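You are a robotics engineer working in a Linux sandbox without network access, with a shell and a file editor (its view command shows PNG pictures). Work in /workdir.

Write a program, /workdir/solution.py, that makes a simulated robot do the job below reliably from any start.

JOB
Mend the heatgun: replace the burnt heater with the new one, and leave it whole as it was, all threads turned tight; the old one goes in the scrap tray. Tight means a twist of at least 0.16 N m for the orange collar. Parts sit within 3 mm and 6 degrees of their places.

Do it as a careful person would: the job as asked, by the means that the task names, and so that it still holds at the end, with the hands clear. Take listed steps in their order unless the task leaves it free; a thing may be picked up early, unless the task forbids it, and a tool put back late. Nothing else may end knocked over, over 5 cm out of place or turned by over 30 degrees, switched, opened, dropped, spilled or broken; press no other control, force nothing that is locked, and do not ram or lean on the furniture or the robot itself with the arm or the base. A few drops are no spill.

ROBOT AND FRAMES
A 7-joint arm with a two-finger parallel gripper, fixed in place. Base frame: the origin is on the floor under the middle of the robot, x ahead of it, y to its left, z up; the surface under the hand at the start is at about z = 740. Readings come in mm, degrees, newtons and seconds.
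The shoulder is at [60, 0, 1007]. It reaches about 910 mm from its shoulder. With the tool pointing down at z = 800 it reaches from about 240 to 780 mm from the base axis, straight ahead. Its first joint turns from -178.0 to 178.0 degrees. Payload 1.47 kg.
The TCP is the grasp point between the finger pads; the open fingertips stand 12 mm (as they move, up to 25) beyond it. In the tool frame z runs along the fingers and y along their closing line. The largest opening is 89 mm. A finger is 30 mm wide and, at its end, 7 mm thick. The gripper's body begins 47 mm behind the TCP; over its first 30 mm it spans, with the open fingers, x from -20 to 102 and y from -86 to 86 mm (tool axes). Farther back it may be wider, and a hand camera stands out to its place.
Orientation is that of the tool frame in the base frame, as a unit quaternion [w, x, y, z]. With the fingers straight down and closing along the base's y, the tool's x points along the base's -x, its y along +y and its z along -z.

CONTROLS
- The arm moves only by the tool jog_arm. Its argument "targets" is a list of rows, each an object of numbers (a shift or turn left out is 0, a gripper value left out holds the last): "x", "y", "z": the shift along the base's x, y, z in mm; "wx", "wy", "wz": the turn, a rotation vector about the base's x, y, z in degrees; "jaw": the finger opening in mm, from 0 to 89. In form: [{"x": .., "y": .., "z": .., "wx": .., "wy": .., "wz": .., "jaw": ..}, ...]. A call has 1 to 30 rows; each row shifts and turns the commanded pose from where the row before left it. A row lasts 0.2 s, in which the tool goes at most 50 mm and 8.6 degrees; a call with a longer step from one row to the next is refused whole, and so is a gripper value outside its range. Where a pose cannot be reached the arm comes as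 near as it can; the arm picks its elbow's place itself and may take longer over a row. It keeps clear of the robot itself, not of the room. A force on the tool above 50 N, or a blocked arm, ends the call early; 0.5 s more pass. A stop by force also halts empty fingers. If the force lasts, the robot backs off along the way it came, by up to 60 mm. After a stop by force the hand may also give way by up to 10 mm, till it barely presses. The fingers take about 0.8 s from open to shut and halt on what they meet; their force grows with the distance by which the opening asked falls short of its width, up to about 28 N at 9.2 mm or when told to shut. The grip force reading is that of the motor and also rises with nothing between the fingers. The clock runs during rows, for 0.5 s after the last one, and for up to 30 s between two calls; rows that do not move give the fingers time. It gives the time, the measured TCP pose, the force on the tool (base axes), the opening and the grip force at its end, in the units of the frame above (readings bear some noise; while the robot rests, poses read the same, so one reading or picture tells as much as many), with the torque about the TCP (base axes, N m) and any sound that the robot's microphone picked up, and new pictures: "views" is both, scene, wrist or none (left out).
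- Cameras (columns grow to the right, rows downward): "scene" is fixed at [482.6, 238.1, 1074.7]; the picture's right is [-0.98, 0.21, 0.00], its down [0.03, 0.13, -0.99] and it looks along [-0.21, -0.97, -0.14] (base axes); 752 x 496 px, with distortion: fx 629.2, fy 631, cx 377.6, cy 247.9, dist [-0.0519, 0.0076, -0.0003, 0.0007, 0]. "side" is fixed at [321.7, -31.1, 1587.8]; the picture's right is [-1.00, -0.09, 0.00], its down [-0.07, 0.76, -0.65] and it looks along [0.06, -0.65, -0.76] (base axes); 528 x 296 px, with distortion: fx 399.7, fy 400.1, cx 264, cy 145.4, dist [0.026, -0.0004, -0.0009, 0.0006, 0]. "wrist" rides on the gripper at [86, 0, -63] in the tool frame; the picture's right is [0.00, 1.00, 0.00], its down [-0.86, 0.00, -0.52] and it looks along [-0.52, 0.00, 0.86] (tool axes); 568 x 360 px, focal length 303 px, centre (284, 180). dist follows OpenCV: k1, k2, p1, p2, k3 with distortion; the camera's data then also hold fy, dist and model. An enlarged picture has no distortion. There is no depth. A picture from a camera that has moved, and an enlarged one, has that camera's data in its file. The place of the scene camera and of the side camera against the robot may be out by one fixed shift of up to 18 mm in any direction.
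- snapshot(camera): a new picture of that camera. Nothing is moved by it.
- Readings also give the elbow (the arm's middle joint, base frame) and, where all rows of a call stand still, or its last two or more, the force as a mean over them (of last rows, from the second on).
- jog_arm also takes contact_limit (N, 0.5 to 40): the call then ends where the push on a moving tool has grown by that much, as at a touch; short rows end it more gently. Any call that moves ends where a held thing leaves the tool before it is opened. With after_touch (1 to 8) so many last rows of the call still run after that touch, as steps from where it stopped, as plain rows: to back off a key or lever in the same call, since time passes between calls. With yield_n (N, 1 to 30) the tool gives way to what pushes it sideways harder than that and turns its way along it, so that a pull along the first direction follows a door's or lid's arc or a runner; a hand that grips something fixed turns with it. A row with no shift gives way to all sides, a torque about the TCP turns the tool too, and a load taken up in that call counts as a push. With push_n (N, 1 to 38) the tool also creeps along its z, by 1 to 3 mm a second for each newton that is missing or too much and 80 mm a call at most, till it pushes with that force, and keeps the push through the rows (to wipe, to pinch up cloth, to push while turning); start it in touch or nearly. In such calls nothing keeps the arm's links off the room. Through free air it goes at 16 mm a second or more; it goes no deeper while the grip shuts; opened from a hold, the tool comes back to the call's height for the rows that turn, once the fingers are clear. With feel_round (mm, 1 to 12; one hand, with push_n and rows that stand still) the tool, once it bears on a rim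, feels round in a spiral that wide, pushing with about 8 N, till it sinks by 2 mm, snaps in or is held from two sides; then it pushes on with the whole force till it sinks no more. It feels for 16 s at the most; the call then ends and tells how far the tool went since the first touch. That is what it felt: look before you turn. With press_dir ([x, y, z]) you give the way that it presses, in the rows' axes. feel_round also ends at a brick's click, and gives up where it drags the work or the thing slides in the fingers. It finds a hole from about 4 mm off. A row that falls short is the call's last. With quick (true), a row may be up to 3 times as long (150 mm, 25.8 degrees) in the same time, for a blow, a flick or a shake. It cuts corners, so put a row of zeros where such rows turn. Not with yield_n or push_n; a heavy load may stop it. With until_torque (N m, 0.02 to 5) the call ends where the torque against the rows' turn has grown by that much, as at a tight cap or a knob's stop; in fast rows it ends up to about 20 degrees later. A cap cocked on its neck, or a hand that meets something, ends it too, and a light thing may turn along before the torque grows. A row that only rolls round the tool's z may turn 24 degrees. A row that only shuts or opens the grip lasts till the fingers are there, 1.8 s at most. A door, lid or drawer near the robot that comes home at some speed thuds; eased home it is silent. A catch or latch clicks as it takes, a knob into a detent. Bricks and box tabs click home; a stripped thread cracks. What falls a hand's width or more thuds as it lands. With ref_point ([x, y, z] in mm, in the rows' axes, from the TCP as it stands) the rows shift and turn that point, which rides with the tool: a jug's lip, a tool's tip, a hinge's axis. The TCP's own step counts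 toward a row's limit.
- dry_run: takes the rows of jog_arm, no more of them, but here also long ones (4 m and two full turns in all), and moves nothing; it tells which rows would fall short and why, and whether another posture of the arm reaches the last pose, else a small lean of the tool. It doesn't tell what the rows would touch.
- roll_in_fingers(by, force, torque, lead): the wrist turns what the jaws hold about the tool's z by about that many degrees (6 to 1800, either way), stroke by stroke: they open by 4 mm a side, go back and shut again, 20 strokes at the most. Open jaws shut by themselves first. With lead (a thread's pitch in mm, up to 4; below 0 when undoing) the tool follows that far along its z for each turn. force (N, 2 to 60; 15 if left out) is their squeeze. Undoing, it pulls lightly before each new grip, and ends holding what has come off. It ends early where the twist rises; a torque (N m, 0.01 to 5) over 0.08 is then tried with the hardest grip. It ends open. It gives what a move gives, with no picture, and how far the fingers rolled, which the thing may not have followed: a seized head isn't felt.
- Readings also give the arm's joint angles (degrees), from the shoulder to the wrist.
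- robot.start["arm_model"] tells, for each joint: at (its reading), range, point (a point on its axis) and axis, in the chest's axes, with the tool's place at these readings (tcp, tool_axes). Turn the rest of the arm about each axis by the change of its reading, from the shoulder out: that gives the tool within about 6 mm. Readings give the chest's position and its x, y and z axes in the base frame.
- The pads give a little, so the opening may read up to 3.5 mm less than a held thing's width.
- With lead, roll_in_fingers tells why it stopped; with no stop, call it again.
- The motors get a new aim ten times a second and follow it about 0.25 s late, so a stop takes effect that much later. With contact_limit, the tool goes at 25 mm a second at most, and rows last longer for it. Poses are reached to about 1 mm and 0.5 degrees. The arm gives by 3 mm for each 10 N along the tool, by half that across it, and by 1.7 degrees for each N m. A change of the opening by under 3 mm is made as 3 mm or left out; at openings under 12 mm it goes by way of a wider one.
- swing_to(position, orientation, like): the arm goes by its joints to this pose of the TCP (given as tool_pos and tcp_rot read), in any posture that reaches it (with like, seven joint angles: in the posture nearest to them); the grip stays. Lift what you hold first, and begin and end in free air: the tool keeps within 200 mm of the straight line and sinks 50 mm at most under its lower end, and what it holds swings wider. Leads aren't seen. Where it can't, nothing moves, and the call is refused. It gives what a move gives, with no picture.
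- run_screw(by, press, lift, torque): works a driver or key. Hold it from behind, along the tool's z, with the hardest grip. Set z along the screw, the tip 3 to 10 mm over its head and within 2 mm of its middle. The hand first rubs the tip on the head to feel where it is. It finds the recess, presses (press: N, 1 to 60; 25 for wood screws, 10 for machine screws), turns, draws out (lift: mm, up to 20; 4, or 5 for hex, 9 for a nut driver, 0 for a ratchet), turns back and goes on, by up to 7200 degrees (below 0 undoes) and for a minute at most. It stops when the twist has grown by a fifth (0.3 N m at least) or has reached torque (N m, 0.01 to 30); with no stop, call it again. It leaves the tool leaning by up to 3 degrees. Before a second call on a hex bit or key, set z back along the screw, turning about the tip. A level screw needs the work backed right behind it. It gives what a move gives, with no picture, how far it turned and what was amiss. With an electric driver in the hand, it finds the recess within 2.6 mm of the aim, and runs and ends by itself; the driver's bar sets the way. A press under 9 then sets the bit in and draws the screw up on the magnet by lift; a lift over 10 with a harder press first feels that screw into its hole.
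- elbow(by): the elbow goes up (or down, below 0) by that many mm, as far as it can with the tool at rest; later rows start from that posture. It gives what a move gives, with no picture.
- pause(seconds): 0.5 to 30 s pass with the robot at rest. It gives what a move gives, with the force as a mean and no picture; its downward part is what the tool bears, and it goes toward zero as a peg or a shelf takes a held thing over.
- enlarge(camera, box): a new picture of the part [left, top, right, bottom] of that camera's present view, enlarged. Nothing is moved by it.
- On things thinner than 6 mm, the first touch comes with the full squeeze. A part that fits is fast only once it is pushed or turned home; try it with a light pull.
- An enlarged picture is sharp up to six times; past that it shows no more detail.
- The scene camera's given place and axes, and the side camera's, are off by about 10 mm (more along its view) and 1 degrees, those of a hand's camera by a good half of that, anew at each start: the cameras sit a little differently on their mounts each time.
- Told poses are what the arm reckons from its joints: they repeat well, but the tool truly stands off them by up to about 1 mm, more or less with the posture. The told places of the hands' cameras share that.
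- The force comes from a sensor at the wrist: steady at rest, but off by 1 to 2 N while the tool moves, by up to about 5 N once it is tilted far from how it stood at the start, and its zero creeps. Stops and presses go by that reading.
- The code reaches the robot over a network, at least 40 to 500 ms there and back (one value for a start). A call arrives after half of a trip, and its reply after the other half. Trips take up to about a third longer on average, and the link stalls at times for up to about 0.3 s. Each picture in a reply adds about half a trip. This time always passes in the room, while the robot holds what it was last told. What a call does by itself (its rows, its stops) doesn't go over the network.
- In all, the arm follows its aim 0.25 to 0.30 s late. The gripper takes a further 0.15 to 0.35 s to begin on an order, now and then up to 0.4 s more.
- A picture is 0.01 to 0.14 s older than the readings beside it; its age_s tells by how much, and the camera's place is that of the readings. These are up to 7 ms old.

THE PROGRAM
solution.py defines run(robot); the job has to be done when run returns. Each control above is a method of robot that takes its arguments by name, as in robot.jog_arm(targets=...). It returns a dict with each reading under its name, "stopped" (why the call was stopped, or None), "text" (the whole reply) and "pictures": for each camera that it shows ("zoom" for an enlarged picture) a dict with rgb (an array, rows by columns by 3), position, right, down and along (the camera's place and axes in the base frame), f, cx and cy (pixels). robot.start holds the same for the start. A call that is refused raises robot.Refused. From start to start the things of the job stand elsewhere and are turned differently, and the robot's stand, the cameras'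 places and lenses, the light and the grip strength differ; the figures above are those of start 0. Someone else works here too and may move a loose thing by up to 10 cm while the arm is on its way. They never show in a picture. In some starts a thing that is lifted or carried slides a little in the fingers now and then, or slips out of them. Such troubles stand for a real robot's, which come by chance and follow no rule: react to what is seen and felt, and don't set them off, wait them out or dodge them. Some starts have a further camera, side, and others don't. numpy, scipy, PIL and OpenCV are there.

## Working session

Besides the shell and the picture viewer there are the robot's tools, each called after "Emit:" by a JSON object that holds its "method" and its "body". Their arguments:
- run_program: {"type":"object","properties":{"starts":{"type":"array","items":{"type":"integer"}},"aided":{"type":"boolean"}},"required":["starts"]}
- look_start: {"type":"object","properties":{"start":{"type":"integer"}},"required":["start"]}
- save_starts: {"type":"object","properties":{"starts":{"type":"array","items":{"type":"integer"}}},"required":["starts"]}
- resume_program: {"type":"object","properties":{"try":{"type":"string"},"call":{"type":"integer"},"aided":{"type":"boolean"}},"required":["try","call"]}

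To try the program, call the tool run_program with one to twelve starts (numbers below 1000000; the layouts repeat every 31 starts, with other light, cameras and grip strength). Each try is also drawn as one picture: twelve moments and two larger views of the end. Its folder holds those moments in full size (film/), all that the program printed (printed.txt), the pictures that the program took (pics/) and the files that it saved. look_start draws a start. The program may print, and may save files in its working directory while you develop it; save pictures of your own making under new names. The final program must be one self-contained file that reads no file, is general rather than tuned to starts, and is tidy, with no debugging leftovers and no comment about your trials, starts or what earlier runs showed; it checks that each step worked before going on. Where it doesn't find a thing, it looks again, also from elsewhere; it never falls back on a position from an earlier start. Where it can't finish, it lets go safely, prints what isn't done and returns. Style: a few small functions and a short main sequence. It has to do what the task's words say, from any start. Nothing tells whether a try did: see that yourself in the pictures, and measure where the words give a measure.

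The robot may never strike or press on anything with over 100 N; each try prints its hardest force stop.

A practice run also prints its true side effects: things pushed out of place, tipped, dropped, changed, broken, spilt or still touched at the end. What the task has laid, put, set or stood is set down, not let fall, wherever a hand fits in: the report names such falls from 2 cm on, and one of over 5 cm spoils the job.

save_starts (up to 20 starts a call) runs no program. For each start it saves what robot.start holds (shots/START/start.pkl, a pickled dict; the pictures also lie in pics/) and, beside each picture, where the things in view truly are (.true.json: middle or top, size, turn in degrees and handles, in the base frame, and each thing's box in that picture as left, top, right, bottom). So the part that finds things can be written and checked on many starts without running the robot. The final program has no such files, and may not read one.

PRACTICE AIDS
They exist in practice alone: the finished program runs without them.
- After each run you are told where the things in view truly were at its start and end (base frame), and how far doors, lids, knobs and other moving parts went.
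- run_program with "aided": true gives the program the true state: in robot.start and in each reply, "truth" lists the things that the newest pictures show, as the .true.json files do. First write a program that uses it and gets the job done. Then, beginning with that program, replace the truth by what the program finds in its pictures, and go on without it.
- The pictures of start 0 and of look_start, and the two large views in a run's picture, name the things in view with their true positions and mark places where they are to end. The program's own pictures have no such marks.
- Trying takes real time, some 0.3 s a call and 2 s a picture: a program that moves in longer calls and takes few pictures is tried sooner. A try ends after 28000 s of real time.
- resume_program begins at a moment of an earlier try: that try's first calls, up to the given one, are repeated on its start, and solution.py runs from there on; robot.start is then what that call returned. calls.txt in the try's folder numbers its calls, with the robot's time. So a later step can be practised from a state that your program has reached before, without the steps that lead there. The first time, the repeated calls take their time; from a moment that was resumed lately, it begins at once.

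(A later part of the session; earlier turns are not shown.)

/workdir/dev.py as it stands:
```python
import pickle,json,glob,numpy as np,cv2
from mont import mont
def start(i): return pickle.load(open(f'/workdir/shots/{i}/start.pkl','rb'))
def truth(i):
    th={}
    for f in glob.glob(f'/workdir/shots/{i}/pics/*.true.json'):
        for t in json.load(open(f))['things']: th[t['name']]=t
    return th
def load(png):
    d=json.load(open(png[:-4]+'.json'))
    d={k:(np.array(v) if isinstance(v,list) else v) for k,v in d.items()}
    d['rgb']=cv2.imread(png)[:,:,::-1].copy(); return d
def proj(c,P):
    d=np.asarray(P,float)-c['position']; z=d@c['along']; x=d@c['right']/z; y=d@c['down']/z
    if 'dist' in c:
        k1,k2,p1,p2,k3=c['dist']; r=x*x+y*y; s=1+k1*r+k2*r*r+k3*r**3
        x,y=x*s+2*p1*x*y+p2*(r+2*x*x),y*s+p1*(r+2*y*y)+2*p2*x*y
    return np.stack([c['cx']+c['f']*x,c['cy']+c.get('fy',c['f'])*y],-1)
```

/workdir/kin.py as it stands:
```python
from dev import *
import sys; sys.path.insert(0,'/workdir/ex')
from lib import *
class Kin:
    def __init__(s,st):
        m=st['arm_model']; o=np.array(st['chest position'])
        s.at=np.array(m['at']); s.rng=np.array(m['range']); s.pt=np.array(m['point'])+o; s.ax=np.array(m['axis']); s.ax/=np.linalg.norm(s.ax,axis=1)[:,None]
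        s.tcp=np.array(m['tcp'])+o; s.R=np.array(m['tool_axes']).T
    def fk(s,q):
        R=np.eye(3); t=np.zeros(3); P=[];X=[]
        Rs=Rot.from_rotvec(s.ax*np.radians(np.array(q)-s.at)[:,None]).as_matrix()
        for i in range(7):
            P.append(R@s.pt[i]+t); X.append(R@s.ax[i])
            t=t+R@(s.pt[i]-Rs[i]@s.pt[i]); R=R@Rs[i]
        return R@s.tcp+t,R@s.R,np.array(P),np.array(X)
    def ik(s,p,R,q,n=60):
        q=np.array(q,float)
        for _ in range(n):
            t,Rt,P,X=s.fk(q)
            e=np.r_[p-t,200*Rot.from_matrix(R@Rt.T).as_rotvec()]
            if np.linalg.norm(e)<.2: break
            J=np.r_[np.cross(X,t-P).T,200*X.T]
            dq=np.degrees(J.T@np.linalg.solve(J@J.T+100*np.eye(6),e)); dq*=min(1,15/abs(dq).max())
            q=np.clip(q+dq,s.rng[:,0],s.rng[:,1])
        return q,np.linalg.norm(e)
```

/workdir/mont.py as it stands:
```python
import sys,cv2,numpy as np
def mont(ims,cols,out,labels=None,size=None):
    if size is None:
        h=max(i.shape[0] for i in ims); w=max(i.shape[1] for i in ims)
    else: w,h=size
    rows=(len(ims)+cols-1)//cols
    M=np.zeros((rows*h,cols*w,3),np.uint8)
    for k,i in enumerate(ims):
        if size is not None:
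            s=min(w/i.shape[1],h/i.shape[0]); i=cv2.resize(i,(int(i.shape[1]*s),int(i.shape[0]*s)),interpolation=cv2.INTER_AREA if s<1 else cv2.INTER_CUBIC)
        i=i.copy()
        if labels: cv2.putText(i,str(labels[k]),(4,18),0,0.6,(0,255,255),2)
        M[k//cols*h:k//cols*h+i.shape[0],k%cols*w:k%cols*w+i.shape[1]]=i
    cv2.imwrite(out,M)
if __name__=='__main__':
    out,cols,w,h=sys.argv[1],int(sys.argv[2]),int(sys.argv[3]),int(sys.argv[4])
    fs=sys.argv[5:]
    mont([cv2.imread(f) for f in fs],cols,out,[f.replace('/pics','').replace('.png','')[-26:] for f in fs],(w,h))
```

```bash
mkdir -p /workdir/src && cd /workdir && cat > src/a_arm.py <<'E'
"""Mend the heatgun: swap its burnt heater for the new one and screw it together again.

Lengths are in mm, angles in degrees, all in the base frame. A part is a solid of
revolution, and its pose is the middle of its foot and the direction of its axis.
"""
from collections import namedtuple

import cv2
import numpy as np
from scipy.optimize import least_squares, minimize
from scipy.spatial.transform import Rotation

UP = np.array([0.0, 0.0, 1.0])
TABLE = 740.0
SOCKET = TABLE + 88     # face of the gun's socket
HIGH = TABLE + 275      # height at which the hand travels
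SIDE = 68               # lean of the hand when it works from the side


class Trouble(Exception):
    """A step did not work out."""


# ---------------------------------------------------------------- geometry

def spin(vector):
    return Rotation.from_rotvec(vector, degrees=True).as_matrix()


def unit(vector):
    return vector / np.linalg.norm(vector)


def level(heading):
    return spin(heading * UP)[:, 0]


def heading_of(vector):
    return np.degrees(np.arctan2(vector[1], vector[0]))


def wrap(angle):
    return (angle + 180) % 360 - 180


def at(point, z):
    return np.array([point[0], point[1], z])


def aim(heading, lean=0.0):
    """Tool axes with the fingers leaning toward a heading and the camera on that side."""
    return spin(heading * UP) @ spin([0, -lean, 0]) @ np.diag([1.0, -1.0, -1.0])


def fingertip(opening):
    """How far the fingers end beyond the TCP; they swing on parallel links."""
    return np.sqrt(55 ** 2 - (opening / 2 - 9) ** 2) - 30


# ---------------------------------------------------------------- the arm

class Arm:
    """The robot's controls, with the commanded pose (p, R) kept track of."""

    def __init__(self, robot):
        self.robot = robot
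        self.shoulder = np.add(robot.start["chest position"], robot.start["arm_model"]["point"][1])
        self.read(robot.start)
        self.p, self.R = self.tcp, self.axes

    def read(self, reply):
        w, x, y, z = reply["tcp_rot"]
        self.tcp, self.axes = np.array(reply["tool_pos"]), Rotation.from_quat([x, y, z, w]).as_matrix()
        self.force, self.torque = np.array(reply["wrist_force"]), np.array(reply["ft_torque"])
        self.width, self.stopped = reply["grip_width"], reply["stopped"]
        self.heard = str(reply.get("heard", ""))
        if self.stopped:
            self.p, self.R = self.tcp, self.axes
        return not self.stopped

    def bearing(self, point):
        return heading_of(point - self.shoulder)

    def radius(self, point):
        return np.linalg.norm((point - self.shoulder)[:2])

    def follow(self, poses, jaw=None, **guards):
        """Jog through the poses, one row each; False if the arm was stopped."""
        rows = []
        for p, R in poses:
            shift = np.round(p - self.p, 1)
            turn = np.round(Rotation.from_matrix(R @ self.R.T).as_rotvec(degrees=True), 1)
            self.p, self.R = self.p + shift, spin(turn) @ self.R
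            rows.append(dict(zip(("x", "y", "z", "wx", "wy", "wz"), [*shift.tolist(), *turn.tolist()])))
        if jaw is not None:
            rows[0]["jaw"] = float(jaw)
        return all(self.read(self.robot.jog_arm(targets=rows[i:i + 30], **guards))
                   for i in range(0, len(rows), 30))

    def move(self, p, R=None, step=25, **options):
        """Go straight to a pose; False if the arm was stopped."""
        turn = np.zeros(3) if R is None else Rotation.from_matrix(R @ self.R.T).as_rotvec(degrees=True)
        count = int(max(np.linalg.norm(p - self.p) / step, np.linalg.norm(turn) / 7)) + 1
        shares = np.arange(1, count + 1) / count
        return self.follow([(self.p + s * (p - self.p), spin(s * turn) @ self.R) for s in shares], **options)

    def jaw(self, opening):
        self.read(self.robot.jog_arm(targets=[{"jaw": float(opening)}, {}, {}]))
        return self.width

    def swing(self, p, heading, lean=0.0):
        """Go by the joints through free air, into the arm's plain elbow-up posture."""
        R = aim(heading, lean)
        x, y, z, w = Rotation.from_matrix(R).as_quat().tolist()
        base = self.bearing(p - 247 * R[:, 2])
        like = [base, 20, 0, 100, 0, 70 - 1.7 * lean, wrap(base - heading)]
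        if self.read(self.robot.swing_to(position=p.tolist(), orientation=[w, x, y, z],
                                         like=[float(q) for q in like])):
            self.p, self.R = p, R
        return not self.stopped
E
cat > ex/d1.py <<'E'

def find(r,name):
    for t in r.get('truth',[]):
        if t['name']==name: return t
def box(c,P,half):
    d=np.array(P)-c['position']; z=d@c['along']; u=c['cx']+c['f']*(d@c['right'])/z; v=c['cy']+c['f']*(d@c['down'])/z
    H,W=c['rgb'].shape[:2]; h=min(H/2,half*c['f']/z); w=h*W/H
    u=np.clip(u,w,W-w); v=np.clip(v,h,H-h)
    return [int(u-w),int(v-h),int(u+w),int(v+h)]
def run(robot):
    import json
    np.set_printoptions(precision=1,suppress=True,linewidth=160)
    T={t['name']:t for t in robot.start['truth']}
    a=Arm(robot); log=[]
    raw=a.read
    def rd(r):
        a.r=r; return raw(r)
    a.read=rd
    def snap(tag,P=None,half=50):
        r=robot.snapshot(camera='wrist'); c=r['pictures']['wrist']
        for t in r['truth']: T[t['name']]=t
        print(tag,r['time_s'],a.tcp-a.p,np.round(r['joint angles']).astype(int).tolist(),a.stopped or '')
        log.append(dict(tag=tag,zoom=P is not None,truth=dict(T)))
        if P is not None: robot.enlarge(camera='wrist',box=box(c,P,half))
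    def view(P,head,lean,dist,down=0.,right=0.):
        R=aim(head,lean); ray=R@unit(np.array([-.52,0,.86])+down*np.array([-.86,0,-.52])+right*np.array([0,1,0]))
        return P-dist*ray-R@[86,0,-63]
    a.move(at(a.p,1150),jaw=89)
    h=a.bearing(a.p)
    a.swing(at(a.shoulder+480*level(h),1230),h,35); snap('search')
    g=np.array(T['orange collar']['centre']); h=a.bearing(g)
    a.swing(view(g,h,31,380),h,31); snap('top',g)
    a.swing(view(g,h,40,330,-.2,.6),h,40); snap('c1',g)
    a.swing(view(g,h,20,330,-.2,-.6),h,20); snap('c2',g)
    a.swing(at(g,1040),h); snap('c3',g)
    for d in (-110,0,110):
        a.move(at(g,975),aim(h+d)); snap('c%d'%d,g)
    a.move(at(g,1020),aim(h))
    t=np.array(T['gun scrap']['top']); h=a.bearing(t)
    a.swing(view(t,h,35,400,-.1),h,35); snap('tray')
    p=np.array(T['heater']['centre']); h=a.bearing(p)
    a.swing(view(p,h,40,380,-.1),h,40); snap('heater',p,110)
    p=np.array(T['heater']['centre']); h=a.bearing(p); r=a.radius(p)
    lean=np.clip((r-660)/3,0,45); hd=h+np.clip((T['heater']['yaw']-h+45)%90-45,-30,30)
    R=aim(hd,lean); q=p+[0,0,15]+100*unit(UP-R[:,2])
    if np.linalg.norm((q-g)[:2])>150:
        a.swing(at(a.shoulder+min(r,560)*level(h),1030),hd,lean)
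        a.move(at(q-50*level(h),1000)); a.move(q); snap('near',p,60)
        a.move(at(q-50*level(h),1000))
    json.dump(log,open('log.json','w'))
E
cat src/a_arm.py ex/d1.py > solution.py
```

```text
(no output)
```

Emit:
{"method": "run_program", "body": {"starts": [0,1,5,8,9,13,14,19,23,25,28,30], "aided": true}}

```text
start 0: the program crashed; ended at 4 s after 3 calls; force stops 0; side effects: none; picture: runs/012_start0/film.png
truly, at the start (base frame, mm): steel barrel middle [380.0, -508.0, 878.0], turned -135.0 degrees; heater middle [323.0, -722.0, 753.0], turned -21.0 degrees; orange collar middle [380.0, -508.0, 829.0], turned -135.0 degrees
truly, at the end (base frame, mm): blue spacer middle [380.0, -508.0, 890.0], turned -135.0 degrees; steel barrel middle [380.0, -508.0, 878.0], turned -135.0 degrees; heater middle [323.0, -722.0, 753.0], turned -21.0 degrees; orange collar middle [380.0, -508.0, 829.0], turned -135.0 degrees; gun scrap top [120.0, -673.0, 744.0], turned 126.0 degrees
Traceback (most recent call last):
  File "solution.py", line 150, in run
    a.swing(at(a.shoulder+480*level(h),1230),h,35); snap('search')
                                                    ~~~~^^^^^^^^^^
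  File "solution.py", line 142, in snap
    print(tag,r['time_s'],a.tcp-a.p,np.round(r['joint angles']).astype(int).tolist(),a.stopped or '')
              ~^^^^^^^^^^
KeyError: 'time_s'

start 1: the program crashed; ended at 4 s after 3 calls; force stops 0; side effects: none; picture: runs/012_start1/film.png
truly, at the start (base frame, mm): steel barrel middle [380.0, -578.0, 878.0], turned -135.0 degrees; heater middle [260.0, -794.0, 753.0], turned 26.0 degrees; orange collar middle [380.0, -578.0, 829.0], turned -135.0 degrees; gun scrap top [168.0, -625.0, 744.0], turned -144.0 degrees
truly, at the end (base frame, mm): blue spacer middle [380.0, -578.0, 890.0], turned -135.0 degrees; steel barrel middle [380.0, -578.0, 878.0], turned -135.0 degrees; heater middle [260.0, -794.0, 753.0], turned 26.0 degrees; orange collar middle [380.0, -578.0, 829.0], turned -135.0 degrees; gun scrap top [168.0, -625.0, 744.0], turned -144.0 degrees
Traceback (most recent call last):
  File "solution.py", line 150, in run
    a.swing(at(a.shoulder+480*level(h),1230),h,35); snap('search')
                                                    ~~~~^^^^^^^^^^
  File "solution.py", line 142, in snap
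    print(tag,r['time_s'],a.tcp-a.p,np.round(r['joint angles']).astype(int).tolist(),a.stopped or '')
              ~^^^^^^^^^^
KeyError: 'time_s'

start 5: the program crashed; ended at 3 s after 3 calls; force stops 0; side effects: none; picture: runs/012_start5/film.png
truly, at the start (base frame, mm): steel barrel middle [90.0, 628.0, 878.0], turned 0.0 degrees; heater middle [431.0, 753.0, 753.0], turned -154.0 degrees; orange collar middle [90.0, 628.0, 829.0], turned 0.0 degrees; gun scrap top [412.0, 619.0, 744.0], turned -5.0 degrees
truly, at the end (base frame, mm): blue spacer middle [90.0, 628.0, 890.0], turned 0.0 degrees; steel barrel middle [90.0, 628.0, 878.0], turned 0.0 degrees; heater middle [431.0, 753.0, 753.0], turned -154.0 degrees; orange collar middle [90.0, 628.0, 829.0], turned 0.0 degrees; gun scrap top [412.0, 619.0, 744.0], turned -5.0 degrees
Traceback (most recent call last):
  File "solution.py", line 150, in run
    a.swing(at(a.shoulder+480*level(h),1230),h,35); snap('search')
                                                    ~~~~^^^^^^^^^^
  File "solution.py", line 142, in snap
    print(tag,r['time_s'],a.tcp-a.p,np.round(r['joint angles']).astype(int).tolist(),a.stopped or '')
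              ~^^^^^^^^^^
KeyError: 'time_s'

start 8: the program crashed; ended at 4 s after 3 calls; force stops 0; side effects: none; picture: runs/012_start8/film.png
truly, at the start (base frame, mm): steel barrel middle [310.0, -578.0, 878.0], turned -135.0 degrees; heater middle [353.0, -531.0, 756.0], turned -5.0 degrees; orange collar middle [310.0, -578.0, 829.0], turned -135.0 degrees; gun scrap top [420.0, -647.0, 744.0], turned -139.0 degrees
truly, at the end (base frame, mm): steel barrel middle [310.0, -578.0, 878.0], turned -135.0 degrees; heater middle [353.0, -531.0, 756.0], turned -5.0 degrees; orange collar middle [310.0, -578.0, 829.0], turned -135.0 degrees; gun scrap top [420.0, -647.0, 744.0], turned -139.0 degrees
Traceback (most recent call last):
  File "solution.py", line 150, in run
    a.swing(at(a.shoulder+480*level(h),1230),h,35); snap('search')
                                                    ~~~~^^^^^^^^^^
  File "solution.py", line 142, in snap
    print(tag,r['time_s'],a.tcp-a.p,np.round(r['joint angles']).astype(int).tolist(),a.stopped or '')
              ~^^^^^^^^^^
KeyError: 'time_s'

start 9: the program crashed; ended at 5 s after 3 calls; force stops 0; side effects: none; picture: runs/012_start9/film.png
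truly, at the start (base frame, mm): steel barrel middle [190.0, 628.0, 878.0], turned 0.0 degrees; heater middle [308.0, 711.0, 753.0], turned -6.0 degrees; orange collar middle [190.0, 628.0, 829.0], turned 0.0 degrees; gun scrap top [423.0, 551.0, 744.0], turned 29.0 degrees
truly, at the end (base frame, mm): steel barrel middle [190.0, 628.0, 878.0], turned 0.0 degrees; heater middle [308.0, 711.0, 753.0], turned -6.0 degrees; orange collar middle [190.0, 628.0, 829.0], turned 0.0 degrees; gun scrap top [423.0, 551.0, 744.0], turned 29.0 degrees
Traceback (most recent call last):
  File "solution.py", line 150, in run
    a.swing(at(a.shoulder+480*level(h),1230),h,35); snap('search')
                                                    ~~~~^^^^^^^^^^
  File "solution.py", line 142, in snap
    print(tag,r['time_s'],a.tcp-a.p,np.round(r['joint angles']).astype(int).tolist(),a.stopped or '')
              ~^^^^^^^^^^
KeyError: 'time_s'

start 13: the program crashed; ended at 4 s after 3 calls; force stops 0; side effects: none; picture: runs/012_start13/film.png
truly, at the start (base frame, mm): steel barrel middle [140.0, 628.0, 878.0], turned 0.0 degrees; heater middle [255.0, 559.0, 753.0], turned -175.0 degrees; orange collar middle [140.0, 628.0, 829.0], turned 0.0 degrees; gun scrap top [450.0, 597.0, 744.0], turned -36.0 degrees
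truly, at the end (base frame, mm): steel barrel middle [140.0, 628.0, 878.0], turned 0.0 degrees; heater middle [255.0, 559.0, 753.0], turned -175.0 degrees; orange collar middle [140.0, 628.0, 829.0], turned 0.0 degrees; gun scrap top [450.0, 597.0, 744.0], turned -36.0 degrees
Traceback (most recent call last):
  File "solution.py", line 150, in run
    a.swing(at(a.shoulder+480*level(h),1230),h,35); snap('search')
                                                    ~~~~^^^^^^^^^^
  File "solution.py", line 142, in snap
    print(tag,r['time_s'],a.tcp-a.p,np.round(r['joint angles']).astype(int).tolist(),a.stopped or '')
              ~^^^^^^^^^^
KeyError: 'time_s'

start 14: the program crashed; ended at 4 s after 3 calls; force stops 0; side effects: none; picture: runs/012_start14/film.png
truly, at the start (base frame, mm): steel barrel middle [40.0, 678.0, 878.0], turned 0.0 degrees; heater middle [137.0, 817.0, 753.0], turned 43.0 degrees; orange collar middle [40.0, 678.0, 829.0], turned 0.0 degrees; gun scrap top [362.0, 619.0, 744.0], turned -29.0 degrees
truly, at the end (base frame, mm): steel barrel middle [40.0, 678.0, 878.0], turned 0.0 degrees; heater middle [137.0, 817.0, 753.0], turned 43.0 degrees; orange collar middle [40.0, 678.0, 829.0], turned 0.0 degrees; gun scrap top [362.0, 619.0, 744.0], turned -29.0 degrees
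Traceback (most recent call last):
  File "solution.py", line 150, in run
    a.swing(at(a.shoulder+480*level(h),1230),h,35); snap('search')
                                                    ~~~~^^^^^^^^^^
  File "solution.py", line 142, in snap
    print(tag,r['time_s'],a.tcp-a.p,np.round(r['joint angles']).astype(int).tolist(),a.stopped or '')
              ~^^^^^^^^^^
KeyError: 'time_s'

start 19: the program crashed; ended at 5 s after 3 calls; force stops 0; side effects: none; picture: runs/012_start19/film.png
truly, at the start (base frame, mm): steel barrel middle [90.0, 628.0, 878.0], turned 0.0 degrees; heater middle [363.0, 596.0, 753.0], turned -36.0 degrees; orange collar middle [90.0, 628.0, 829.0], turned 0.0 degrees; gun scrap top [181.0, 756.0, 744.0], turned -25.0 degrees
truly, at the end (base frame, mm): steel barrel middle [90.0, 628.0, 878.0], turned 0.0 degrees; heater middle [363.0, 596.0, 753.0], turned -36.0 degrees; orange collar middle [90.0, 628.0, 829.0], turned 0.0 degrees; gun scrap top [181.0, 756.0, 744.0], turned -25.0 degrees
Traceback (most recent call last):
  File "solution.py", line 150, in run
    a.swing(at(a.shoulder+480*level(h),1230),h,35); snap('search')
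                                                    ~~~~^^^^^^^^^^
  File "solution.py", line 142, in snap
    print(tag,r['time_s'],a.tcp-a.p,np.round(r['joint angles']).astype(int).tolist(),a.stopped or '')
              ~^^^^^^^^^^
KeyError: 'time_s'

start 23: the program crashed; ended at 1 s after 2 calls; force stops 0; side effects: none; picture: runs/012_start23/film.png
truly, at the start (base frame, mm): steel barrel middle [40.0, 628.0, 878.0], turned 0.0 degrees; heater middle [48.0, 739.0, 753.0], turned 107.0 degrees; orange collar middle [40.0, 628.0, 829.0], turned 0.0 degrees; gun scrap top [214.0, 484.0, 744.0], turned 37.0 degrees
truly, at the end (base frame, mm): steel barrel middle [40.0, 628.0, 878.0], turned 0.0 degrees; heater middle [48.0, 739.0, 753.0], turned 107.0 degrees; orange collar middle [40.0, 628.0, 829.0], turned 0.0 degrees; gun scrap top [214.0, 484.0, 744.0], turned 37.0 degrees
Traceback (most recent call last):
  File "solution.py", line 150, in run
    a.swing(at(a.shoulder+480*level(h),1230),h,35); snap('search')
    ~~~~~~~^^^^^^^^^^^^^^^^^^^^^^^^^^^^^^^^^^^^^^^
  File "solution.py", line 117, in swing
    if self.read(self.robot.swing_to(position=p.tolist(), orientation=[w, x, y, z],
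                 ~~~~~~~~~~~~~~~~~~~^^^^^^^^^^^^^^^^^^^^^^^^^^^^^^^^^^^^^^^^^^^^^^^
Refused: it found no way there; nothing moved

start 25: the program crashed; ended at 3 s after 3 calls; force stops 0; side effects: none; picture: runs/012_start25/film.png
truly, at the start (base frame, mm): steel barrel middle [190.0, 628.0, 878.0], turned 0.0 degrees; heater middle [303.0, 504.0, 753.0], turned 139.0 degrees; orange collar middle [190.0, 628.0, 829.0], turned 0.0 degrees; gun scrap top [499.0, 697.0, 744.0], turned 27.0 degrees
truly, at the end (base frame, mm): steel barrel middle [190.0, 628.0, 878.0], turned 0.0 degrees; heater middle [303.0, 504.0, 753.0], turned 139.0 degrees; orange collar middle [190.0, 628.0, 829.0], turned 0.0 degrees; gun scrap top [499.0, 697.0, 744.0], turned 27.0 degrees
Traceback (most recent call last):
  File "solution.py", line 150, in run
    a.swing(at(a.shoulder+480*level(h),1230),h,35); snap('search')
                                                    ~~~~^^^^^^^^^^
  File "solution.py", line 142, in snap
    print(tag,r['time_s'],a.tcp-a.p,np.round(r['joint angles']).astype(int).tolist(),a.stopped or '')
              ~^^^^^^^^^^
KeyError: 'time_s'

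start 28: the program crashed; ended at 4 s after 3 calls; force stops 0; side effects: none; picture: runs/012_start28/film.png
truly, at the start (base frame, mm): steel barrel middle [140.0, 628.0, 878.0], turned 0.0 degrees; heater middle [69.0, 689.0, 753.0], turned 64.0 degrees; orange collar middle [140.0, 628.0, 829.0], turned 0.0 degrees; gun scrap top [370.0, 627.0, 744.0], turned 1.0 degrees
truly, at the end (base frame, mm): blue spacer middle [140.0, 628.0, 890.0], turned 0.0 degrees; steel barrel middle [140.0, 628.0, 878.0], turned 0.0 degrees; heater middle [69.0, 689.0, 753.0], turned 64.0 degrees; orange collar middle [140.0, 628.0, 829.0], turned 0.0 degrees; gun scrap top [370.0, 627.0, 744.0], turned 1.0 degrees
Traceback (most recent call last):
  File "solution.py", line 150, in run
    a.swing(at(a.shoulder+480*level(h),1230),h,35); snap('search')
                                                    ~~~~^^^^^^^^^^
  File "solution.py", line 142, in snap
    print(tag,r['time_s'],a.tcp-a.p,np.round(r['joint angles']).astype(int).tolist(),a.stopped or '')
              ~^^^^^^^^^^
KeyError: 'time_s'

start 30: the program crashed; ended at 4 s after 3 calls; force stops 0; side effects: none; picture: runs/012_start30/film.png
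truly, at the start (base frame, mm): steel barrel middle [-10.0, 628.0, 878.0], turned 0.0 degrees; heater middle [117.0, 774.0, 753.0], turned -173.0 degrees; orange collar middle [-10.0, 628.0, 829.0], turned 0.0 degrees; gun scrap top [272.0, 656.0, 744.0], turned 3.0 degrees; scrap tray middle [272.0, 656.0, 755.0], turned 3.0 degrees
truly, at the end (base frame, mm): steel barrel middle [-10.0, 628.0, 878.0], turned 0.0 degrees; heater middle [117.0, 774.0, 753.0], turned -173.0 degrees; orange collar middle [-10.0, 628.0, 829.0], turned 0.0 degrees; gun scrap top [272.0, 656.0, 744.0], turned 3.0 degrees
Traceback (most recent call last):
  File "solution.py", line 150, in run
    a.swing(at(a.shoulder+480*level(h),1230),h,35); snap('search')
                                                    ~~~~^^^^^^^^^^
  File "solution.py", line 142, in snap
    print(tag,r['time_s'],a.tcp-a.p,np.round(r['joint angles']).astype(int).tolist(),a.stopped or '')
              ~^^^^^^^^^^
KeyError: 'time_s'
```

```bash
cd /workdir && cat > t4.py <<'E'
from kin import *
for i in range(31):
    s=start(i); p=np.array(s['tool_pos']); g=np.array(truth(i)['orange collar']['centre'])
    print(i,p.round(),'r %d h %d gunh %d'%(np.hypot(p[0]-60,p[1]),np.degrees(np.arctan2(p[1],p[0]-60)),np.degrees(np.arctan2(g[1],g[0]-60))),np.round(s['joint angles']).astype(int).tolist(),s['tcp_rot'], np.round(s['pictures']['scene']['position']))
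E
python3 t4.py | sed -n '1,31p' | cut -c1-150; python3 mont.py v/a.png 3 568 380 shots/23/pics/*.png
```

```text
0 [ 232. -419. 1144.] r 453 h -67 gunh -57 [-66, -3, -1, 91, 0, 92, 112] [0.0, 0.0, 1.0, 0.0] [ 483.  238. 1075.]
1 [ 335. -319. 1129.] r 421 h -49 gunh -61 [-22, -11, -24, 101, -4, 89, 135] [-0.001, 0.0, 1.0, 0.001] [ 833.   30. 1291.]
2 [-121.  406. 1126.] r 444 h 114 gunh 91 [113, -6, 1, 97, 0, 89, -66] [0.0, 0.0, 1.0, -0.001] [-580.  270. 1279.]
3 [ 315.  357. 1070.] r 438 h 54 gunh 45 [54, -8, 0, 109, 0, 79, -126] [0.001, 0.0, 1.0, 0.0] [-228.  568. 1116.]
4 [ 378.   77. 1151.] r 327 h 13 gunh -12 [84, -44, -40, 110, -27, 104, -135] [0.001, 0.0, 1.0, 0.002] [ 226.  533. 1302.]
5 [ -84.  488. 1131.] r 509 h 106 gunh 87 [105, 8, 2, 80, 0, 92, -73] [0.0, 0.001, 1.0, 0.0] [-327.   51. 1090.]
6 [-163.  333. 1100.] r 400 h 123 gunh 87 [123, -15, 0, 110, 0, 84, -56] [0.0, 0.0, 1.0, 0.0] [-611.  238. 1176.]
7 [ 391.    7. 1144.] r 331 h 1 gunh 45 [84, -51, -44, 110, -34, 109, -139] [0.001, 0.0, 1.0, 0.0] [-246.  194. 1116.]
8 [ -40. -388. 1059.] r 401 h -104 gunh -66 [-103, -15, -1, 118, 0, 78, 76] [0.0, 0.0, 1.0, 0.0] [ 251.  236. 1208.]
9 [ 322.  159. 1096.] r 307 h 31 gunh 78 [55, -35, -17, 125, -9, 88, -138] [0.0, 0.0, 1.0, 0.0] [-509.  394. 1114.]
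10 [ 163.  365. 1120.] r 379 h 74 gunh 78 [74, -18, 1, 110, 0, 88, -106] [0.0, 0.001, 1.0, 0.0] [-632.  -83. 1209.]
11 [ 382.   88. 1082.] r 333 h 15 gunh 45 [68, -38, -36, 124, -21, 89, -142] [0.0, 0.0, 1.0, 0.0] [-514.  636. 1141.]
12 [ 103.  444. 1063.] r 445 h 84 gunh 87 [84, -6, 1, 108, 0, 78, -95] [0.0, 0.001, 1.0, 0.0] [-485.  167. 1176.]
13 [ 264.  366. 1114.] r 418 h 60 gunh 82 [60, -11, 1, 104, 0, 86, -119] [0.0, 0.0, 1.0, 0.0] [-630. -138. 1238.]
14 [ 187.  410. 1153.] r 429 h 72 gunh 91 [72, -7, 1, 94, 0, 93, -107] [0.0, 0.0, 1.0, 0.0] [-530.  166. 1129.]
15 [ 393.  163. 1121.] r 370 h 26 gunh 45 [71, -25, -34, 111, -14, 90, -140] [0.0, 0.0, 1.0, 0.0] [-212.  336. 1234.]
16 [ 106.  456. 1059.] r 457 h 84 gunh 82 [84, -4, 1, 107, 0, 78, -96] [0.0, 0.0, 1.0, 0.001] [-566.  246. 1163.]
17 [  29. -450. 1089.] r 450 h -93 gunh -57 [-94, -5, 0, 103, 0, 82, 86] [0.0, -0.001, 1.0, 0.0] [ 453.  573. 1427.]
18 [ 458. -165. 1052.] r 431 h -22 gunh -18 [-51, -11, 26, 113, 5, 76, 154] [0.0, 0.001, 1.0, 0.0] [ -82.  741. 1216.]
19 [ 216.  344. 1112.] r 377 h 65 gunh 87 [65, -19, 0, 112, 0, 87, -114] [0.0, 0.001, 1.0, 0.001] [-513.  358. 1113.]
20 [ 252. -298. 1140.] r 354 h -57 gunh -18 [-57, -22, 0, 110, 0, 92, 123] [0.0, 0.0, 1.0, 0.0] [ 133.  457. 1235.]
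21 [ 253.  286. 1054.] r 345 h 55 gunh 45 [56, -26, 0, 128, 0, 78, -124] [0.0, 0.0, 1.0, 0.0] [-197.  537. 1075.]
22 [ 192.  444. 1158.] r 463 h 73 gunh 82 [73, 0, 0, 86, 0, 94, -106] [0.0, 0.001, 1.0, 0.0] [-487. -233. 1371.]
23 [-230.  317. 1159.] r 429 h 132 gunh 91 [50, 37, 116, 90, -34, 105, -19] [0.0, 0.0, 1.0, 0.0] [-620.   11. 1082.]
24 [ 270.  426. 1128.] r 475 h 63 gunh 78 [63, 1, 1, 90, 0, 90, -116] [0.001, 0.0, 1.0, 0.001] [-406.  277. 1146.]
25 [ -77.  456. 1101.] r 476 h 106 gunh 78 [106, 0, 0, 95, 0, 85, -73] [0.0, 0.0, 1.0, 0.0] [-448.  185. 1234.]
26 [ -18.  478. 1136.] r 483 h 99 gunh 87 [99, 3, 1, 86, 0, 91, -81] [0.0, 0.0, 1.0, 0.0] [-515.  193. 1273.]
27 [ 247. -444. 1133.] r 482 h -67 gunh -18 [-64, 2, -4, 87, 0, 91, 113] [0.0, -0.001, 1.0, -0.001] [ 237.  510. 1123.]
28 [  28.  495. 1085.] r 496 h 93 gunh 82 [94, 4, 0, 93, 0, 83, -86] [0.0, 0.0, 1.0, 0.0] [-386.  171. 1084.]
29 [ 389.  251. 1065.] r 413 h 37 gunh 82 [41, -13, -3, 114, -1, 78, -142] [0.0, 0.0, 1.0, 0.0] [-456.  332. 1222.]
30 [ 191.  374. 1087.] r 396 h 70 gunh 96 [70, -16, 0, 114, 0, 82, -109] [0.001, 0.0, 1.0, 0.0] [-1063.  -258.  1253.]
```

View /workdir/v/a.png

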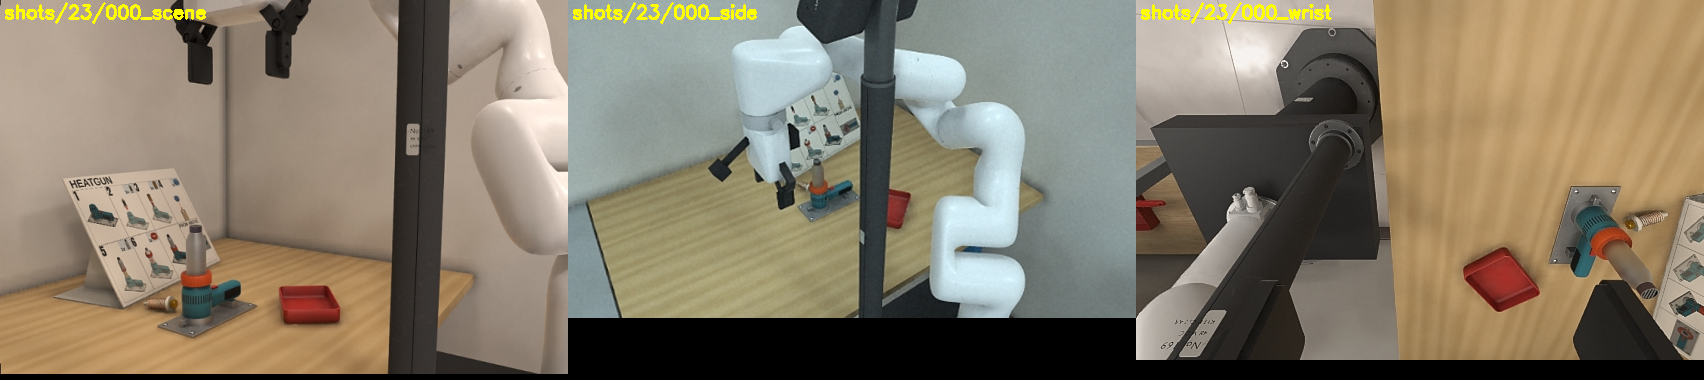

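```bash
cd /workdir && cat > t4.py <<'E'
from kin import *
A=[];b=[]
for i,(u,v) in ((23,(199,145)),(6,(172,117)),(2,(114,80)),(5,(62,60))):
    c=start(i)['pictures']['wrist']; d=np.array(c['along'])+(u-c['cx'])/c['f']*np.array(c['right'])+(v-c['cy'])/c['f']*np.array(c['down']); d/=np.linalg.norm(d)
    M=np.eye(3)-np.outer(d,d); A.append(M); b.append(M@c['position'])
x=np.linalg.lstsq(np.vstack(A),np.hstack(b),rcond=None)[0]; print(x,np.vstack(A)@x-np.hstack(b))
E
python3 t4.py; grep -E "^\S+ \S+ \S+" runs/012_start23/calls.txt | head
```

```text
[-99.61 170.4  742.79] [-2.77 -1.06 -0.94  1.56 -1.6   1.16  5.64  7.51 -2.83 -4.44 -4.84  2.61]
1 0.8 s jog_arm
```

```bash
cd /workdir && python3 - <<'E'
s=open('ex/d1.py').read()
s=s.replace("r=robot.snapshot(camera='wrist'); c=r['pictures']['wrist']","r=robot.snapshot(camera='wrist'); c=r['pictures']['wrist']")
s=s.replace("print(tag,r['time_s'],a.tcp-a.p,np.round(r['joint angles']).astype(int).tolist(),a.stopped or '')","print(tag,a.r['time_s'],a.tcp-a.p,np.round(a.r['joint angles']).astype(int).tolist(),a.stopped or '',file=out)")
s=s.replace("a=Arm(robot); log=[]","a=Arm(robot); log=[]; out=open('out.txt','w')")
s=s.replace("""    a.move(at(a.p,1150),jaw=89)
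    h=a.bearing(a.p)
""","""    h=min(a.bearing(a.p),100)
    a.move(at(a.p,1150),jaw=89)
    a.move(at(a.shoulder+450*level(h),1150))
""")
s+="    out.close()\n"
open('ex/d1.py','w').write(s)
E
cat src/a_arm.py ex/d1.py > solution.py; rm -rf runs/012_*
```

```text
(no output)
```

Emit:
{"method": "run_program", "body": {"starts": [23], "aided": true}}

```text
start 23: the program ran to its end; ended at 42 s after 31 calls; force stops 0; side effects: none; picture: runs/013_start23/film.png
truly, at the start (base frame, mm): steel barrel middle [40.0, 628.0, 878.0], turned 0.0 degrees; heater middle [48.0, 739.0, 753.0], turned 107.0 degrees; orange collar middle [40.0, 628.0, 829.0], turned 0.0 degrees; gun scrap top [214.0, 484.0, 744.0], turned 37.0 degrees
truly, at the end (base frame, mm): blue spacer middle [40.0, 628.0, 890.0], turned 0.0 degrees; steel barrel middle [40.0, 628.0, 878.0], turned 0.0 degrees; heater middle [48.0, 739.0, 753.0], turned 107.0 degrees; orange collar middle [40.0, 628.0, 829.0], turned 0.0 degrees; burnt heater middle [40.0, 628.0, 856.0], turned 0.0 degrees; gun scrap top [214.0, 484.0, 744.0], turned 37.0 degrees; scrap tray middle [214.0, 484.0, 755.0], turned 37.0 degrees; leaflet middle [190.0, 937.0, 873.0], turned 12.0 degrees
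```

```bash
cd /workdir && cat runs/013_start23/out.txt; ls runs/013_start23/pics/*.png | tr '\n' ' '; python3 mont.py v/a.png 4 426 270 $(ls runs/013_start23/pics/*.png | grep -v 000_ | head -16)
```

```text
search 6.5 [0.3 0.2 0.6] [97, -22, 2, 110, 1, 57, -1] 
top 8.8 [-0.1 -0.2  0.4] [91, -2, 0, 107, 0, 44, 0] 
c1 11.8 [ 0.1  0.2 -0.3] [78, -10, 32, 137, -30, 15, 46] 
c2 15.3 [-0.4  0.4 -0.3] [67, 8, 7, 104, 7, 49, -21] 
c3 18.3 [ 0.9 -0.6 -0.2] [91, 34, 2, 59, -1, 88, 0] 
c-110 22.6 [ 0.9 -0.3  0.4] [100, 33, -13, 71, 7, 77, 106] 
c0 26.9 [1.3 0.1 0.4] [89, 32, 4, 71, -2, 77, 1] 
c110 31.2 [0.6 0.  0.4] [77, 34, 22, 71, -12, 77, -104] 
tray 39.1 [-0.1  0.4  0.3] [72, -38, 0, 153, 0, 30, 0] 
heater 41.8 [ 1.4 -0.1  0.2] [85, 5, 6, 121, -1, 14, 0] 
runs/013_start23/pics/000_scene.png runs/013_start23/pics/000_side.png runs/013_start23/pics/000_wrist.png runs/013_start23/pics/005_wrist.png runs/013_start23/pics/007_wrist.png runs/013_start23/pics/008_zoom.png runs/013_start23/pics/011_wrist.png runs/013_start23/pics/012_zoom.png runs/013_start23/pics/014_wrist.png runs/013_start23/pics/015_zoom.png runs/013_start23/pics/018_wrist.png runs/013_start23/pics/019_zoom.png runs/013_start23/pics/021_wrist.png runs/013_start23/pics/022_zoom.png runs/013_start23/pics/025_wrist.png runs/013_start23/pics/026_zoom.png runs/013_start23/pics/028_wrist.png runs/013_start23/pics/029_zoom.png runs/013_start23/pics/033_wrist.png runs/013_start23/pics/036_wrist.png runs/013_start23/pics/037_zoom.png 
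```

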